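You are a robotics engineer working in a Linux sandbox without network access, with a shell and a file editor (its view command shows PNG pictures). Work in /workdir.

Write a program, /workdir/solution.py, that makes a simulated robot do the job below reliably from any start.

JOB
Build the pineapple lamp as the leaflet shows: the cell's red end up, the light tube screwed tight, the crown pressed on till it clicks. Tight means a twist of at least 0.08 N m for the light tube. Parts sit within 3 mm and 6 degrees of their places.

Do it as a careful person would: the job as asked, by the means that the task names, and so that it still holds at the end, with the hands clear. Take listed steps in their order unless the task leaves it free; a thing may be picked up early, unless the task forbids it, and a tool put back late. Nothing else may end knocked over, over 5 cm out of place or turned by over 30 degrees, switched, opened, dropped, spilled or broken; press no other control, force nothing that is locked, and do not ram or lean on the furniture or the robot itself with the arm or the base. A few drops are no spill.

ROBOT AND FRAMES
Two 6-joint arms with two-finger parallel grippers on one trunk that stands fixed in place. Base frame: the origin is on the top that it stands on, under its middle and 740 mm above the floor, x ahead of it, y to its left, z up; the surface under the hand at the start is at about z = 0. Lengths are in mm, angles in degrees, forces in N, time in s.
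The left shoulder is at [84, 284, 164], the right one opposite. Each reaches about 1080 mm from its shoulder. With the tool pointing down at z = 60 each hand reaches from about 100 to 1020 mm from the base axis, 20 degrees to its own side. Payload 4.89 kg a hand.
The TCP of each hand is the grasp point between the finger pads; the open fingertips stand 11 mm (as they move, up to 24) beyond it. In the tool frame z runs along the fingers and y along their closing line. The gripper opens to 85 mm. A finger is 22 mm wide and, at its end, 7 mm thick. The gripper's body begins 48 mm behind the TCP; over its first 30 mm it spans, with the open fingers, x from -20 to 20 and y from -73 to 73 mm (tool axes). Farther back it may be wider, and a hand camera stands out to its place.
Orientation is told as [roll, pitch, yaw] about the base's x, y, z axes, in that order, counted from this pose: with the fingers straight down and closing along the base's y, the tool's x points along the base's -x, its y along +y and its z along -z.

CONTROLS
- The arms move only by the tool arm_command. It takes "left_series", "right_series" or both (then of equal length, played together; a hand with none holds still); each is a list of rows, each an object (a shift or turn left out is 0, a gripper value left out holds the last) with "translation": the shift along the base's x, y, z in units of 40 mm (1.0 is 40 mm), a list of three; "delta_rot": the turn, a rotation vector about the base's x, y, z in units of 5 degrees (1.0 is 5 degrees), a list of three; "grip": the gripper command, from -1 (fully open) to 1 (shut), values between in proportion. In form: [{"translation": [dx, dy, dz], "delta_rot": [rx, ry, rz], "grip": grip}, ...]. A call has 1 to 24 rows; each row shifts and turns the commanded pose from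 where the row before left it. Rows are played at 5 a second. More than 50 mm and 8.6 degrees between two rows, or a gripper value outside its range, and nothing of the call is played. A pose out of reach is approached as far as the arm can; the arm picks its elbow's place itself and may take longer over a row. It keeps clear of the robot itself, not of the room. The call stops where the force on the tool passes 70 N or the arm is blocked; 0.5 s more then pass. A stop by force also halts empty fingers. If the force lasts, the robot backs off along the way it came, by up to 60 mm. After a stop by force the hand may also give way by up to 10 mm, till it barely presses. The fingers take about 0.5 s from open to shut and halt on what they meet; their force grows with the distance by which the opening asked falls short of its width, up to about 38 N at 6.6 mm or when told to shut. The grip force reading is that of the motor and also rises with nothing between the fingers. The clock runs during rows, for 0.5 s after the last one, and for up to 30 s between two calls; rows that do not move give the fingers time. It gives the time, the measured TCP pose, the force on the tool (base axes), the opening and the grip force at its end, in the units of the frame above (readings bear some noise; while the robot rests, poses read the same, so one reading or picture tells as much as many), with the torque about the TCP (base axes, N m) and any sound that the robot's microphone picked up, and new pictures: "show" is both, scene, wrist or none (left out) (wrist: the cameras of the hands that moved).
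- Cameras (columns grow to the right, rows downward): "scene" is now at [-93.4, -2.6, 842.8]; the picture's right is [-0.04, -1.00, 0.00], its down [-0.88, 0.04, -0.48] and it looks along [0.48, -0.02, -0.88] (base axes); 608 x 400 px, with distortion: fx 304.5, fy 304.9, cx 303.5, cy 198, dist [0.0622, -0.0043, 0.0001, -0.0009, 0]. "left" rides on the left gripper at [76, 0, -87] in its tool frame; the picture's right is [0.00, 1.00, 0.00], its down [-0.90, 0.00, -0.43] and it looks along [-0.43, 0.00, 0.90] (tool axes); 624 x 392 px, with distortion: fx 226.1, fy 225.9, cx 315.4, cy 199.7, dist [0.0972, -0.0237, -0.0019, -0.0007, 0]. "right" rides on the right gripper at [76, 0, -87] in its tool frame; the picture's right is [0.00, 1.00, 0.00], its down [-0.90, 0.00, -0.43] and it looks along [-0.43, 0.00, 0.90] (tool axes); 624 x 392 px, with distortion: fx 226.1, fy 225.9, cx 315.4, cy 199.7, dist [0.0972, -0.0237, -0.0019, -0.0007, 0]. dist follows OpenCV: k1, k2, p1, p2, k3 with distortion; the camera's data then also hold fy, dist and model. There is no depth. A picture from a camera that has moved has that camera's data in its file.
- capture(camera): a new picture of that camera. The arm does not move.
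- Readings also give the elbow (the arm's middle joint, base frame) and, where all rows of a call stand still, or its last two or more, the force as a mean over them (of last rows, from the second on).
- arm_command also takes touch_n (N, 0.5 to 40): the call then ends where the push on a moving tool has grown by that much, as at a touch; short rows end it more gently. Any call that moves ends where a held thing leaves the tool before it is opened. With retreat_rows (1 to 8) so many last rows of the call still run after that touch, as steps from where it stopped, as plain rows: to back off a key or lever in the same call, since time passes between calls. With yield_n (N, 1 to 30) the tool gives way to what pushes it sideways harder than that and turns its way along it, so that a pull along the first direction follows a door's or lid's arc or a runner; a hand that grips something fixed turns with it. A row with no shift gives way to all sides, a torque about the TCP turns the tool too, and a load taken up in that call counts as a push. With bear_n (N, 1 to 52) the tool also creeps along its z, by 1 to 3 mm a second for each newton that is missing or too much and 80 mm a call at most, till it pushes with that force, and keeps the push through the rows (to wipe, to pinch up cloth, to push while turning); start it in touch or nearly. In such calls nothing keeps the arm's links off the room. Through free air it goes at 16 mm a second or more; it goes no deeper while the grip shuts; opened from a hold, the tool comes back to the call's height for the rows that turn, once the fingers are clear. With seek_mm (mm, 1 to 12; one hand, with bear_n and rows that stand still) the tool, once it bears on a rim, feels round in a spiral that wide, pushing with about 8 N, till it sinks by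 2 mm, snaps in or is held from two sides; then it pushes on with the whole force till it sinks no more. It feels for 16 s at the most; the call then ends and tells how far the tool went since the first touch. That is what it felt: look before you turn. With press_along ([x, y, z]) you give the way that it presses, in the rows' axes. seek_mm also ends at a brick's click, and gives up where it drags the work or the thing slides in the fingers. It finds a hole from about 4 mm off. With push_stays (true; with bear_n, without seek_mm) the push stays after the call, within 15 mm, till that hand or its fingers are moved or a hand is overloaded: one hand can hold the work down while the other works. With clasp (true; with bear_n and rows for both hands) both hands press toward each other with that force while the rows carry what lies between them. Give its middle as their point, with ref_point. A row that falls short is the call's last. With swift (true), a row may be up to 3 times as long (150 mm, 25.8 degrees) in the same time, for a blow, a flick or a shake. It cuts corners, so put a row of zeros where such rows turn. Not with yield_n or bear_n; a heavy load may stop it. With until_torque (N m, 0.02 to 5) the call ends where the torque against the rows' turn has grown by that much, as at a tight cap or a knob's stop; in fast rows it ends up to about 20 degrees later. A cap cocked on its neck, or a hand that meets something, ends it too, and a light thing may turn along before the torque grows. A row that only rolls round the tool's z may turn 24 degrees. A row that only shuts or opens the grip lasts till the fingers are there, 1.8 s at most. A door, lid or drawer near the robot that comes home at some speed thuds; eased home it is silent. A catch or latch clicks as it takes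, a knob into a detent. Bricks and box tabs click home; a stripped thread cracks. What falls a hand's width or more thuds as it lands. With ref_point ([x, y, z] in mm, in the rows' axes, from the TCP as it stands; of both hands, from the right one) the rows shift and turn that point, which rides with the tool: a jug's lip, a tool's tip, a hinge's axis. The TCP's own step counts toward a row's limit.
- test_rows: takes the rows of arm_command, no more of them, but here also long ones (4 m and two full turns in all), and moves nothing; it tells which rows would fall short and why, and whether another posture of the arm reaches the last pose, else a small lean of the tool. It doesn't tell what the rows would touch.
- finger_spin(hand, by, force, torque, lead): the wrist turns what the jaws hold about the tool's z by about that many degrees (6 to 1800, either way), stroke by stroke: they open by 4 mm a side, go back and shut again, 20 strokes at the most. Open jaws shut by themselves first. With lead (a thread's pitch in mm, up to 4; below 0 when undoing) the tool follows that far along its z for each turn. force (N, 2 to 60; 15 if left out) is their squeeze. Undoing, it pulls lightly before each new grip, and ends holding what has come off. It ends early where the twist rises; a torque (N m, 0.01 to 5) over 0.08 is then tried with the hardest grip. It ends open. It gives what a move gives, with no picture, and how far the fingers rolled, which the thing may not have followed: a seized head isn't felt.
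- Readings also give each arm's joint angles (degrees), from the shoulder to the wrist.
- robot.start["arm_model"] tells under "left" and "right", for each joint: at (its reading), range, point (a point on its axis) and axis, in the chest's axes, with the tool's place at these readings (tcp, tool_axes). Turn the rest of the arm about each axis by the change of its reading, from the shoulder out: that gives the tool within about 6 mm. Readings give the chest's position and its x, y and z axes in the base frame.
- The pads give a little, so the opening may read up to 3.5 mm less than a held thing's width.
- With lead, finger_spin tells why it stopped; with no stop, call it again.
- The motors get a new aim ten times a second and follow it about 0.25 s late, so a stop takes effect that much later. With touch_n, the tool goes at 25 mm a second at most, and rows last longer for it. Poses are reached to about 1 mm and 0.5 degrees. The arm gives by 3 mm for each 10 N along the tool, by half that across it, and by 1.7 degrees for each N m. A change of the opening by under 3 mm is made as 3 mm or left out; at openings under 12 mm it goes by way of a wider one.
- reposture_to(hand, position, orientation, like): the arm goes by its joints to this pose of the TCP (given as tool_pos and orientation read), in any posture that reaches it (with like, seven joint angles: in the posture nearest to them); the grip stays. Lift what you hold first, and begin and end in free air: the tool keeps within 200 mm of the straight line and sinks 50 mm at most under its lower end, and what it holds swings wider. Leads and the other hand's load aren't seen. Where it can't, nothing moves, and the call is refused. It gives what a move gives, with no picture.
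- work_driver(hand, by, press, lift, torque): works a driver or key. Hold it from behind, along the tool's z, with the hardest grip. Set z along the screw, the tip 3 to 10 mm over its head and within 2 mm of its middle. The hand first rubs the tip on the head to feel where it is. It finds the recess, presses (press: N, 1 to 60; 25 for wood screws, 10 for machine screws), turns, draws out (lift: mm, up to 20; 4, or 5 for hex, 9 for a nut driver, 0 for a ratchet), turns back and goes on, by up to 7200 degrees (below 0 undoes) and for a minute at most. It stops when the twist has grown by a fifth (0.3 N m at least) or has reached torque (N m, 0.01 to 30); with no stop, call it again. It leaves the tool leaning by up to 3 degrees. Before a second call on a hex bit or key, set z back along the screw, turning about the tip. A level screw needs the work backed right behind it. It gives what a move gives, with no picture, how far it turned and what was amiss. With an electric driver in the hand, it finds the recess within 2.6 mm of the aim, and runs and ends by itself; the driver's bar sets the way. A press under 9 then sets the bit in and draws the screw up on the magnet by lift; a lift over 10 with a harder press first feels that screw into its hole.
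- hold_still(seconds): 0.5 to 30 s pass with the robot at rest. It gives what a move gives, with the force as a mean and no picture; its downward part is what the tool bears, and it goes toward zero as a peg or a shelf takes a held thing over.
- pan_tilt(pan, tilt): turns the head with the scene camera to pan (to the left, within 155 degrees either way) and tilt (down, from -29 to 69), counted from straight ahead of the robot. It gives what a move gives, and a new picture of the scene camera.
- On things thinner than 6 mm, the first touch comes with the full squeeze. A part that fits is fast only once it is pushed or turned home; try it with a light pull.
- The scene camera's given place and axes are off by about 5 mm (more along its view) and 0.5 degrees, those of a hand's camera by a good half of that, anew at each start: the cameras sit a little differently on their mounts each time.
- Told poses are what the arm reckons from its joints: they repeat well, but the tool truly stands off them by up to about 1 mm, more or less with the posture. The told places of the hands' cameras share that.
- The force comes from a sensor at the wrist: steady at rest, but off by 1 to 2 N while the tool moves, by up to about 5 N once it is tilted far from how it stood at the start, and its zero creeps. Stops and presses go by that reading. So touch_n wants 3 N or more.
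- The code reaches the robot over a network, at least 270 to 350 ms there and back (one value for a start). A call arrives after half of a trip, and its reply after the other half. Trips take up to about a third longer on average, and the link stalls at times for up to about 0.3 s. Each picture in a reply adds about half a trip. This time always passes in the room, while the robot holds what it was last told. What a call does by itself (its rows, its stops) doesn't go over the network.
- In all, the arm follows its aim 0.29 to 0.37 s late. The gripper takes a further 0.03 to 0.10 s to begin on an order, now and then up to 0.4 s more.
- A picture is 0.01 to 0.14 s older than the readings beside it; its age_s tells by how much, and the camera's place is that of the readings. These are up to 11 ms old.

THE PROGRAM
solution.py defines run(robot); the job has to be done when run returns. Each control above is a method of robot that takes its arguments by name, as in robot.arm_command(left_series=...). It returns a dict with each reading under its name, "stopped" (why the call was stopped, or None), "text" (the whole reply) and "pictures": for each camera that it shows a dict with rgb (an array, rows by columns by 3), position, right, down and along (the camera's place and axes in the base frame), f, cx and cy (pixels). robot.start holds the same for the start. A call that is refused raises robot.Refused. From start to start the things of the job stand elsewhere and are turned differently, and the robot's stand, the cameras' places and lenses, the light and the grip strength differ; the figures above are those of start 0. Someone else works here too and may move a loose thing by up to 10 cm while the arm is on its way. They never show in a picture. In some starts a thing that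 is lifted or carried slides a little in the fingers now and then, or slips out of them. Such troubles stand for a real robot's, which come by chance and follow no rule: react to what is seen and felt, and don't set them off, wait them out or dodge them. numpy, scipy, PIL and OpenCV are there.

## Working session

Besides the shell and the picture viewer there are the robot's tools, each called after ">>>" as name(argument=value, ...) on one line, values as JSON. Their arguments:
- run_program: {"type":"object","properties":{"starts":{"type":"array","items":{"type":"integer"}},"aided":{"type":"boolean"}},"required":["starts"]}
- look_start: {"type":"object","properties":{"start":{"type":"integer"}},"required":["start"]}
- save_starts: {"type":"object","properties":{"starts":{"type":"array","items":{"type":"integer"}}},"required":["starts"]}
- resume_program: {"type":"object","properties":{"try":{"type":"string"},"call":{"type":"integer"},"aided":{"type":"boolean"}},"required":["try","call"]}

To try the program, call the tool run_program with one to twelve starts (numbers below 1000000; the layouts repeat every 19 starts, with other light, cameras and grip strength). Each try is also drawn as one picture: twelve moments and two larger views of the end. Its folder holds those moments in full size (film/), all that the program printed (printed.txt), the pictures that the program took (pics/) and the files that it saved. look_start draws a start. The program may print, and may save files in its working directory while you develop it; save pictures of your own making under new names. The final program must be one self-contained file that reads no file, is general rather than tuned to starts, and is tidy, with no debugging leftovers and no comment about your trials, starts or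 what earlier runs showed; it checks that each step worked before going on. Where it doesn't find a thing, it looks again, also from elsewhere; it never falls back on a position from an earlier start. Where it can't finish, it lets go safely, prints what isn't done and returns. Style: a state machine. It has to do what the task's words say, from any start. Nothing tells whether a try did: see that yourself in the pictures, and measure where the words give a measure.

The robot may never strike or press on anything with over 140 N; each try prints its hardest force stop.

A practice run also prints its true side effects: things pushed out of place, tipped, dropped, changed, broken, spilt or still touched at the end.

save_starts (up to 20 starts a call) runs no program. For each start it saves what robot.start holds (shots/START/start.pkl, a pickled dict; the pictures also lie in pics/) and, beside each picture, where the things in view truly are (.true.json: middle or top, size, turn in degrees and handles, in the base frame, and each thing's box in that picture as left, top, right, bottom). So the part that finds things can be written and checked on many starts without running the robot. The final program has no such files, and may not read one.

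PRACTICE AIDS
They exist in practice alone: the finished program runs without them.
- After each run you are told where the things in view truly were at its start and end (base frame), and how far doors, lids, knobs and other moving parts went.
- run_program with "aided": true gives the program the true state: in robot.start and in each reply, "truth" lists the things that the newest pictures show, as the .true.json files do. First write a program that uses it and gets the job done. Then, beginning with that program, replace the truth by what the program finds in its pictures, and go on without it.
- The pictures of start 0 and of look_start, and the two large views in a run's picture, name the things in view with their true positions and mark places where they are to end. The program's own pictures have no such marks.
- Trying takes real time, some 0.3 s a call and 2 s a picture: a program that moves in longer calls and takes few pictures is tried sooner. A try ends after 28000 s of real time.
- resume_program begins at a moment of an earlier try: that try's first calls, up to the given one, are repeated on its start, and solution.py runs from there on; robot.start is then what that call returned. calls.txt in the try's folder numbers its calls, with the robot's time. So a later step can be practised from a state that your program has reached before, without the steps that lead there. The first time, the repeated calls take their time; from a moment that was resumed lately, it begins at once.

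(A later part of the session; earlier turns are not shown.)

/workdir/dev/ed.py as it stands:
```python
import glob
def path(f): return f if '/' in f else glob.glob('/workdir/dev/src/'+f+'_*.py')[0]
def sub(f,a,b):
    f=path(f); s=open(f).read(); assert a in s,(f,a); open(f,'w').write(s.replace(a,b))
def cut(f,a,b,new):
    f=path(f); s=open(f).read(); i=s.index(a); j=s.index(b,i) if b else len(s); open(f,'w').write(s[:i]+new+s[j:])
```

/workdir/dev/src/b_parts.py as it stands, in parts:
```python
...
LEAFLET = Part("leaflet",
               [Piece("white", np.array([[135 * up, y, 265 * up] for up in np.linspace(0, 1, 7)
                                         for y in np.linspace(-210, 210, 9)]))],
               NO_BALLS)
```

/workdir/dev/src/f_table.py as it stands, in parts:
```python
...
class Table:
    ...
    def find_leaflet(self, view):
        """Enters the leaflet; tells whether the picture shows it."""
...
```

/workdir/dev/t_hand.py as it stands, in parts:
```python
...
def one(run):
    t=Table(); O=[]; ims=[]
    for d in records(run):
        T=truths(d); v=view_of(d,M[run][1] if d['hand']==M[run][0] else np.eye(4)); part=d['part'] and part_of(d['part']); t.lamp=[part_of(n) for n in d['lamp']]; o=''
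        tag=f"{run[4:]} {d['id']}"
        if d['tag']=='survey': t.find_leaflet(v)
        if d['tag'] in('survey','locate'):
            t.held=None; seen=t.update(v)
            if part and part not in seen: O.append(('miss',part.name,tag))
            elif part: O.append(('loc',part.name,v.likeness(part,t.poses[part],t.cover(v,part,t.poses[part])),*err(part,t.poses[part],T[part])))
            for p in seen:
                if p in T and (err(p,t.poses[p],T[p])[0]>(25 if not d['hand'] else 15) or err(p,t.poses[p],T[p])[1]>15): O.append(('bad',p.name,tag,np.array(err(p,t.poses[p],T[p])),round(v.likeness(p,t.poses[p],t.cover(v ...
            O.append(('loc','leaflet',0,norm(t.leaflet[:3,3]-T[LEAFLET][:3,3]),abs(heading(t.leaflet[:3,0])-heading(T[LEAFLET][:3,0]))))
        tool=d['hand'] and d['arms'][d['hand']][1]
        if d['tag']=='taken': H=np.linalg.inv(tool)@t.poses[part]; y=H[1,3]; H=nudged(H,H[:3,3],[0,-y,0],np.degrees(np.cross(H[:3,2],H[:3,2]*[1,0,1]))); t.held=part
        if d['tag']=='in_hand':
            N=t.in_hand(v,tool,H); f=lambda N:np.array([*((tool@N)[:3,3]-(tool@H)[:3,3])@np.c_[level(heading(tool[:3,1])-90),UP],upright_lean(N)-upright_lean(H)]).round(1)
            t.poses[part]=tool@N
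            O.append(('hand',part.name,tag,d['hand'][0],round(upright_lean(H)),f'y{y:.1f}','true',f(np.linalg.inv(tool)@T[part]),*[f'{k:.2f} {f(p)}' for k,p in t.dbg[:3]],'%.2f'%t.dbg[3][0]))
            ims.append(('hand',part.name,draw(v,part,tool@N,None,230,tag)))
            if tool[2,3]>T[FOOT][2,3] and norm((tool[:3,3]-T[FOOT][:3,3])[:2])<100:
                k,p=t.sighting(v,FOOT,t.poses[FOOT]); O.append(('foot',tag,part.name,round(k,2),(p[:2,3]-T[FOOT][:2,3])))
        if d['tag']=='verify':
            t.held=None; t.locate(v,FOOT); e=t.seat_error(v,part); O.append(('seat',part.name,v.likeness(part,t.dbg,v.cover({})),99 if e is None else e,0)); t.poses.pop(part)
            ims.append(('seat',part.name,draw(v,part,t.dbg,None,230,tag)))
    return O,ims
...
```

```bash
cd /workdir/dev && export OMP_NUM_THREADS=1 && python - <<'E'
from ed import *
sub('./t_hand.py',"if d['tag']=='survey': t.find_leaflet(v)","if d['tag']=='survey' and not t.find_leaflet(v): t.leaflet=T[LEAFLET]; O.append(('miss','leaflet',tag))")
E
time python t_hand.py | sed 's/  */ /g'
```

```text
bad green ring start30 3 [22.26 90. ] 0.5 0.3
bad green ring start37 7 [37.5 90. ] 0.5 0.5
bad leaf collar start37 6 [321.49 180. ] 0.6 0.6
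bad leaf crown start10 2 [ 10.9 115.34] 0.6 1.0
bad leaf crown start10 4 [ 6.4 17.31] 0.65 0.4
bad leaf crown start22 40 [ 14.84 167.89] 0.76 0.3
bad leaf crown start26 6 [24.42 72.82] 0.47 0.4
bad leaf crown start30 1 [ 16.79 167.24] 0.49 0.4
bad leaf crown start30 5 [404.64 84. ] 0.69 1.0
bad leaf crown start37 1 [ 22.45 162.95] 0.53 0.1
bad leaf crown start37 12 [439.35 84. ] 0.67 0.1
bad light tube start0 8 [736.06 59.05] 0.68 0.0
bad light tube start22 0 [ 9.28 178.17] 0.75 1.0
bad light tube start22 1 [ 6.21 179.97] 0.91 0.5
bad light tube start22 6 [307.22 28.64] 0.76 0.6
bad light tube start22 11 [693.37 88. ] 0.49 0.0
bad light tube start22 12 [718.17 2.27] 0.81 0.0
bad light tube start22 16 [ 12.02 179.6 ] 0.78 1.0
bad light tube start24 0 [ 13.33 175.89] 0.74 1.0
bad light tube start24 1 [ 10.71 173.92] 0.73 1.0
bad light tube start24 2 [ 11.27 179.21] 0.6 0.5
bad light tube start26 2 [355.37 38.93] 0.75 0.2
bad light tube start26 5 [795.22 65.66] 0.55 0.0
bad light tube start26 12 [ 15.27 179.88] 0.67 1.0
bad light tube start30 5 [966.53 33.01] 0.53 0.0
bad light tube start37 4 [290.76 119.45] 0.8 0.9
bad light tube start37 5 [ 10.32 179.76] 0.93 0.4
bad light tube start37 6 [312.77 41.43] 0.77 0.4
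bad light tube start37 7 [ 13.67 179.93] 0.77 1.0
bad light tube start37 8 [ 13.18 179.97] 0.79 1.0
bad light tube start37 12 [ 10.96 179.91] 0.8 1.0
bad light tube start37 13 [15.2 0.05] 0.82 1.0
bad orange ring start10 5 [21.48 90. ] 0.71 0.5
bad orange ring start37 4 [16.97 90. ] 0.85 0.3
bad yellow ring start24 3 [22.72 90. ] 0.67 0.5
bad yellow ring start26 3 [24.18 90. ] 0.72 0.5
bad yellow ring start30 1 [36.65 90. ] 0.58 0.6
foot start0 10 cell 0.91 [ 0.28 -0.51]
foot start0 19 light tube 0.84 [ 0.62 -0.71]
foot start0 24 orange ring 0.86 [-0.6 0.23]
foot start0 29 yellow ring 0.88 [-0.15 -0.28]
foot start0 34 green ring 0.87 [ 0.01 -0.56]
foot start0 39 leaf collar 0.87 [ 0.21 -0.26]
foot start10 14 cell 0.94 [0.25 0.11]
foot start10 23 light tube 0.95 [ 0.13 -0.03]
foot start10 28 orange ring 0.85 [-0.47 -0.95]
foot start10 33 yellow ring 0.89 [-0.43 -0.8 ]
foot start10 38 green ring 0.89 [ 0.01 -0.75]
foot start10 43 leaf collar 0.89 [0.02 0.06]
foot start10 52 leaf crown 0.82 [-0.24 -0.15]
foot start22 14 cell 0.94 [0.53 0.1 ]
foot start22 23 light tube 0.94 [0.35 0.29]
foot start22 28 orange ring 0.89 [-0.09 0.36]
foot start22 33 yellow ring 0.89 [-0.02 0.25]
foot start22 38 green ring 0.88 [0.23 0.55]
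foot start22 43 leaf collar 0.88 [0.23 0.13]
foot start22 48 leaf crown 0.72 [0.23 0.48]
foot start24 14 cell 0.96 [0.68 0.44]
foot start24 23 light tube 0.95 [0.38 0.14]
foot start24 32 orange ring 0.87 [ 0.33 -0.09]
foot start24 37 yellow ring 0.9 [ 0.29 -0.61]
foot start24 42 green ring 0.89 [-0.05 -0.53]
foot start24 47 leaf collar 0.9 [0.22 0.72]
foot start24 52 leaf crown 0.69 [0.01 0.31]
foot start26 10 cell 0.94 [ 1.58 -0.82]
foot start26 19 light tube 0.94 [ 1.35 -0.52]
foot start26 24 orange ring 0.88 [ 0.49 -0.19]
foot start26 29 yellow ring 0.87 [ 1.01 -0.36]
foot start26 34 green ring 0.86 [ 0.97 -0.08]
foot start26 39 leaf collar 0.87 [ 1.13 -0.46]
foot start26 48 leaf crown 0.75 [ 0.98 -0.02]
foot start30 10 cell 0.95 [-0.06 -0.27]
foot start37 10 cell 0.95 [ 0.49 -0.38]
foot start37 19 light tube 0.94 [ 0.67 -0.07]
foot start37 24 orange ring 0.88 [-0.03 -0.39]
foot start37 29 yellow ring 0.87 [ 0.16 -0.12]
foot start37 34 green ring 0.88 [ 0.16 -0.15]
foot start37 43 leaf collar 0.89 [ 0.23 -0.32]
foot start37 52 leaf crown 0.84 [ 0.33 -0.4 ]
hand cell start0 10 l 0 y-0.7 true [-0.5 -0.2 -0.1] 0.46 [0.4 0. 0.4] 0.70 [ 21.2 -45.1 -9.8] 0.48 [ 3.5 -2.8 1.6] 0.46
hand cell start10 10 l 35 y-0.6 true [-0.2 -0.3 -0.1] 0.70 [-0.1 -0. 0. ] 0.63 [-4.9 -3.6 -6.3] 0.62 [-6. -4.2 -7.8] 0.70
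hand cell start10 14 l 0 y-1.3 true [-0.4 -0.1 -0.2] 0.59 [0.3 0.1 0.2] 0.65 [ 8.5 0.8 11. ] 0.65 [ 8.5 0.9 10.9] 0.59
hand cell start22 10 l 35 y1.1 true [-0.2 0.2 0.1] 0.66 [-0.1 -0. 0. ] 0.58 [-5.9 -2.9 -7.8] 0.60 [-4.9 -2.3 -6.3] 0.66
hand cell start22 14 l 0 y0.3 true [ 0.3 -0.7 0. ] 0.62 [0.4 0.1 0.3] 0.63 [ 2.3 -2.3 -0. ] 0.63 [ 2. -1.7 0.3] 0.62
hand cell start24 10 l 20 y0.7 true [-0.8 0. -0.1] 0.80 [0.1 0. 0. ] 0.81 [-0.2 1.7 0.3] 0.81 [-0.2 1.7 0.3] 0.79
hand cell start24 14 l 0 y0.6 true [-0.9 -0.5 0.1] 0.58 [0.1 0. 0.1] 0.58 [-0.6 2.1 1.3] 0.58 [-0.6 2. 1.2] 0.58
hand cell start26 10 l 0 y-1.0 true [-1.6 -0.5 -0.1] 0.49 [0.3 0.1 0.3] 0.59 [ 20.2 -41.5 -11.3] 0.49 [0.1 1.3 1.6] 0.49
hand cell start30 10 l 0 y-0.8 true [-0.1 -0.3 0. ] 0.52 [0.3 0.3 0. ] 0.52 [0.7 1.7 1.5] 0.58 [6.5 1.6 8.5] 0.51
hand cell start37 10 l 0 y-0.2 true [-1.1 -0.8 0.1] 0.65 [0.2 0.1 0.2] 0.65 [0.4 0.6 0.9] 0.65 [0.3 0.8 1. ] 0.64
hand green ring start0 34 l 0 y-0.4 true [-0.8 0.7 0.1] 0.87 [ 0. 0. -0.4] 0.87 [ 0.1 -0.2 -0.6] 0.87 [ 0.1 -0.2 -0.6] 0.87
hand green ring start10 38 l 0 y-0.2 true [-0. -0.2 -0.1] 0.87 [-0.1 -0.1 0.1] 0.87 [-0.1 -0.2 0.2] 0.87 [-0.1 -0.2 0.2] 0.87
hand green ring start22 38 l 0 y-0.4 true [-0.3 0.3 0.1] 0.89 [-0.2 -0.2 -0.1] 0.90 [ 0.1 -0.7 -0.1] 0.90 [ 0.1 -0.7 -0.1] 0.89
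hand green ring start24 42 l 0 y0.7 true [-0.9 -0. 0.1] 0.86 [-0. 0.1 -0.3] 0.85 [-0.3 0.4 -0.6] 0.85 [-0.3 0.4 -0.6] 0.86
hand green ring start26 34 l 0 y0.5 true [-1.2 -0.1 -0.1] 0.85 [ 0.1 -0.1 -0.3] 0.86 [ 0.8 -0.8 -0.1] 0.86 [ 0.8 -0.8 -0.1] 0.85
hand green ring start37 34 l 0 y0.3 true [-0.8 0. 0.1] 0.89 [-0.1 -0.1 0.1] 0.89 [ 0.2 -0.6 0.3] 0.89 [ 0.2 -0.6 0.3] 0.88
hand leaf collar start0 39 l 0 y-0.2 true [ 0.1 -0.3 0.3] 0.90 [0.2 0.1 0. ] 0.90 [ 0.3 0.1 -0.3] 0.90 [ 0.3 0.1 -0.3] 0.89
hand leaf collar start10 43 l 0 y-0.5 true [0.1 0.5 0.1] 0.81 [0.6 0.3 0.4] 0.81 [1.1 0.1 1.3] 0.81 [1.1 0. 1.3] 0.78
hand leaf collar start22 43 l 0 y0.6 true [-0.2 0.4 -0.1] 0.89 [0. 0.1 0.1] 0.88 [-0.3 0.6 0. ] 0.88 [-0.3 0.6 0. ] 0.89
hand leaf collar start24 47 l 0 y0.5 true [-1.1 0.3 -0. ] 0.94 [-0.5 -0.2 -0.2] 0.92 [-1.7 1.1 -0.7] 0.92 [-1.7 1.1 -0.7] 0.91
hand leaf collar start26 39 l 0 y0.2 true [-1. -0.3 -0.1] 0.85 [0.1 0.1 0.2] 0.84 [-0.1 0.5 0.3] 0.84 [-0.1 0.5 0.3] 0.85
hand leaf collar start37 39 l 35 y0.6 true [-0.7 0.3 0.1] 0.79 [-0.3 -0. -0.1] 0.79 [-0.3 0.1 0.2] 0.79 [-0.3 0.1 0.2] 0.79
hand leaf collar start37 43 l 0 y0.2 true [-0.1 -0.3 -0.1] 0.89 [0.2 0.2 0.1] 0.89 [-0.2 0.9 -0.4] 0.89 [-0.2 0.9 -0.4] 0.90
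hand leaf crown start0 44 l 49 y0.2 true [-0. 0.5 -0.4] 0.75 [ 0.1 -0.1 -0.2] 0.76 [ 1. -0.8 1.1] 0.76 [ 1.1 -0.8 1.1] 0.75
hand leaf crown start10 48 l -29 y0.6 true [-0.9 0.9 0.2] 0.61 [ 0.1 0.4 -0. ] 0.60 [-3.1 1.6 -6.5] 0.60 [-2.5 1.5 -5.1] 0.61
hand leaf crown start10 52 l 35 y0.8 true [-2.1 0.1 -0.1] 0.85 [-0.6 0.1 3.2] 0.85 [0. 1.7 4.8] 0.85 [-0. 1.9 4.8] 0.60
hand leaf crown start22 48 l 49 y1.0 true [-0.4 0.7 0. ] 0.80 [0. 0.1 0.4] 0.78 [0.3 1.7 0.4] 0.78 [0.3 1.7 0.4] 0.80
hand leaf crown start24 52 l 49 y0.8 true [-0.1 1.2 -0.1] 0.79 [ 0.4 -0. -0. ] 0.77 [1.2 1.3 0.6] 0.77 [1.2 1.3 0.6] 0.77
hand leaf crown start26 44 r -39 y0.3 true [ 0.1 2. -0. ] 0.68 [ 0.1 -0. 0.1] 0.68 [ 3.2 -0.3 6.1] 0.68 [ 3. -0.4 5. ] 0.68
hand leaf crown start26 48 l 35 y0.7 true [-3.2 0.7 0. ] 0.83 [-0.7 0. 3.4] 0.83 [-0.5 -0.9 4.1] 0.83 [-0.6 -0.9 4.1] 0.57
hand leaf crown start37 48 l -39 y-0.6 true [ 0.2 -1. -0.1] 0.64 [-0.1 -0.1 0.1] 0.61 [-4.7 1.4 -1.2] 0.63 [1.2 0. 5.4] 0.64
hand leaf crown start37 52 l 35 y-0.2 true [-1.3 0.2 0. ] 0.84 [-0.4 0. 1.8] 0.84 [-0.3 0. 2.3] 0.84 [-0.4 -0.1 2.2] 0.73
hand light tube start0 15 l -45 y0.0 true [0.7 0.3 0.2] 0.26 [0.4 0.7 0.4] 0.26 [-0.2 1. -0.5] 0.26 [-0.3 1. -0.5] 0.24
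hand light tube start0 19 l 0 y0.7 true [-0.7 -0.6 -0.2] 0.24 [-0.3 -0.2 -0.1] 0.38 [60.2 23. 41.5] 0.24 [-0.9 2.2 1.6] 0.24
hand light tube start10 19 l 55 y0.2 true [0.1 0.8 0. ] 0.66 [ 0.3 -0.1 0.1] 0.69 [-16. -0.8 -13.1] 0.66 [0.5 0. 0. ] 0.66
hand light tube start10 23 l 0 y-0.6 true [ 0.2 -0.1 0.3] 0.50 [0.3 0.1 0.2] 0.60 [ 6.2 -21.5 -10.8] 0.50 [0.2 0.8 0.7] 0.50
hand light tube start22 19 l 55 y-0.6 true [0. 0.1 0.1] 0.58 [-0.1 -0. -0.2] 0.69 [-14.8 -1.3 -11.9] 0.58 [-0.2 -0.2 -0.1] 0.57
hand light tube start22 23 l 0 y0.1 true [0.2 0.1 0. ] 0.36 [0.1 0.1 0. ] 0.38 [ 2.4 -6.7 -2.7] 0.35 [-0.2 2.2 1.5] 0.36
hand light tube start24 19 l 55 y0.4 true [0.5 1. 0.4] 0.57 [ 0.5 -0.1 0.3] 0.75 [-14.1 -0.5 -11.7] 0.57 [0.8 0.8 0.2] 0.58
hand light tube start24 23 l 0 y1.1 true [-0.2 -0. -0. ] 0.40 [0.2 0.1 0.1] 0.39 [-0.7 3.9 2.3] 0.39 [-0.7 4.2 2.5] 0.40
hand light tube start26 15 l -35 y1.1 true [-1.5 0.1 -0.2] 0.23 [0.1 0.4 0.1] 0.22 [24.9 11.9 28.1] 0.23 [-0.6 0.7 -1. ] 0.22
hand light tube start26 19 l 0 y0.6 true [-1.3 -0. 0.1] 0.42 [-0. -0. 0.] 0.47 [ 4.2 -16.2 -8.4] 0.42 [-0.5 2.5 2. ] 0.42
hand light tube start37 15 l 55 y0.4 true [-0.4 15.3 0. ] 0.47 [-1.7 0.2 -1.1] 0.69 [-17.1 15.2 -14.5] 0.62 [-0. 14.8 -0.1] 0.45
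hand light tube start37 19 l 0 y-0.5 true [-0.5 0.5 0. ] 0.39 [-0. -0. 0.1] 0.70 [ -42.5 28.7 -105.6] 0.38 [-0.8 3.5 2.2] 0.39
hand orange ring start0 24 l 35 y1.1 true [-0.6 -0.1 -0. ] 0.61 [-0.7 0. -0.5] 0.62 [-0.9 0.5 -0.6] 0.62 [-0.8 0.4 -0.4] 0.61
hand orange ring start10 28 l 35 y-0.5 true [-0.2 -0.7 0.3] 0.54 [-0.8 0. -0.8] 0.54 [-1.2 0.7 -2.2] 0.54 [-1.2 0.5 -2. ] 0.54
hand orange ring start22 28 l 35 y0.6 true [ 0.4 -0.1 0. ] 0.61 [-0.1 0.1 -0. ] 0.61 [-0.2 1.1 -0.7] 0.61 [-0.2 1.1 -0.7] 0.60
hand orange ring start24 28 r 35 y2.2 true [-2.3 0.4 0.1] 0.44 [ 0.2 -0. -0.1] 0.49 [ 5.4 -24.2 -15.4] 0.46 [-0. 0.2 -4.4] 0.44
hand orange ring start24 32 l 35 y1.1 true [-0.5 -0.2 0. ] 0.54 [0.1 0.2 0.1] 0.55 [ 0. 0.9 -0.1] 0.55 [ 0. 0.9 -0.1] 0.54
hand orange ring start26 24 l 35 y-0.4 true [-1.3 0.4 0.1] 0.63 [-0.3 -0. -0.3] 0.63 [-0.4 0.1 -0.4] 0.62 [-0.4 0.1 -0.4] 0.63
hand orange ring start37 24 l 35 y0.1 true [-0.1 -0.3 0.3] 0.61 [-0.5 0.1 -0.3] 0.62 [-0.6 0.6 -0. ] 0.62 [-0.6 0.6 -0. ] 0.62
hand yellow ring start0 29 l 0 y-0.2 true [-0.5 0.7 0.2] 0.85 [ 0.1 -0.1 -0.1] 0.86 [ 1. -1. 0.4] 0.86 [ 1. -1. 0.4] 0.85
hand yellow ring start10 33 l 0 y-1.1 true [-0.3 0.4 -0.2] 0.72 [ 0.1 -0.2 -0. ] 0.73 [ 1.3 -1.3 0.8] 0.73 [ 1.3 -1.3 0.8] 0.72
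hand yellow ring start22 33 l 0 y0.3 true [-0.8 0.5 0.1] 0.85 [-0.2 -0.2 -0.1] 0.85 [ 0.1 -0.6 0. ] 0.85 [ 0.1 -0.6 0. ] 0.84
hand yellow ring start24 37 l 0 y0.5 true [-0.1 -0.4 0.1] 0.80 [ 0.5 0.1 -0.3] 0.80 [ 1.9 -1. 0.3] 0.80 [ 1.9 -1. 0.3] 0.78
hand yellow ring start26 29 l 0 y0.7 true [-1.1 -0.4 0.2] 0.79 [ 0.2 -0.1 -0.2] 0.79 [ 1.3 -1.1 0.3] 0.79 [ 1.3 -1.1 0.3] 0.79
hand yellow ring start37 29 l 20 y0.3 true [ 0.4 -0.1 0. ] 0.77 [ 0.2 -0. -0.3] 0.81 [ 5.4 -1.4 22.1] 0.77 [ 0.3 -0.4 -0.8] 0.77
miss leaflet start30 0
miss leaflet start30 13
miss leaflet start30 15
miss leaflet start30 17
miss leaflet start30 19
miss leaflet start30 21
miss leaflet start30 23
miss leaflet start30 25
miss leaflet start30 27
loc cell 20 [0.72 0.85 0.88 0.9 ] [0.16 0.54 1.28 2. ] [0. 0. 0.02 0.21]
loc green ring 12 [0.91 0.92 0.92 0.93] [0.29 0.65 1.43 1.52] [0. 0. 0. 0.]
loc lamp foot 42 [0.62 0.95 0.96 0.97] [0.5 0.73 1.63 3.26] [0. 0. 0. 0.]
loc leaf collar 14 [0.89 0.91 0.92 0.95] [0.29 0.57 0.94 1.05] [0. 0. 0. 0.]
loc leaf crown 18 [0.88 0.91 0.93 0.93] [0.21 0.9 1.41 1.81] [0. 0.08 0.37 0.78]
loc leaflet 180 [0. 0. 0. 0.] [ 0. 7.74 14.35 21.98] [0. 0.3 0.76 2.36]
loc light tube 33 [0.67 0.9 0.94 0.96] [ 0.03 0.88 9.1 15.27] [ 0. 0.24 0.66 179.91]
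loc orange ring 14 [0.6 0.83 0.92 0.93] [0.32 0.7 1.11 3.15] [0. 0. 0. 0.]
loc yellow ring 12 [0.85 0.9 0.93 0.93] [0.03 0.5 1.17 1.26] [0. 0. 0. 0.]
seat cell 7 [0.38 0.47 0.47 0.48] [-1.29 -0.61 -0.22 0.13] [0. 0. 0. 0.]
seat green ring 6 [0.73 0.73 0.74 0.74] [-0.54 0.49 0.74 0.8 ] [0. 0. 0. 0.]
seat leaf collar 6 [0.77 0.83 0.84 0.84] [-0.35 -0.24 0.14 0.38] [0. 0. 0. 0.]
seat leaf crown 6 [0.53 0.58 0.59 0.59] [1.47 1.81 2.4 2.56] [0. 0. 0. 0.]
seat light tube 6 [0.56 0.7 0.77 0.8 ] [-0.38 -0.32 0.16 0.37] [0. 0. 0. 0.]
seat orange ring 6 [0.37 0.38 0.39 0.4 ] [-0.89 -0.59 -0.28 -0.23] [0. 0. 0. 0.]
seat yellow ring 6 [0.65 0.66 0.69 0.72] [-1.06 -0. 0.43 0.48] [0. 0. 0. 0.]
real	1m57.515s
user	3m19.141s
sys	0m1.275s
```

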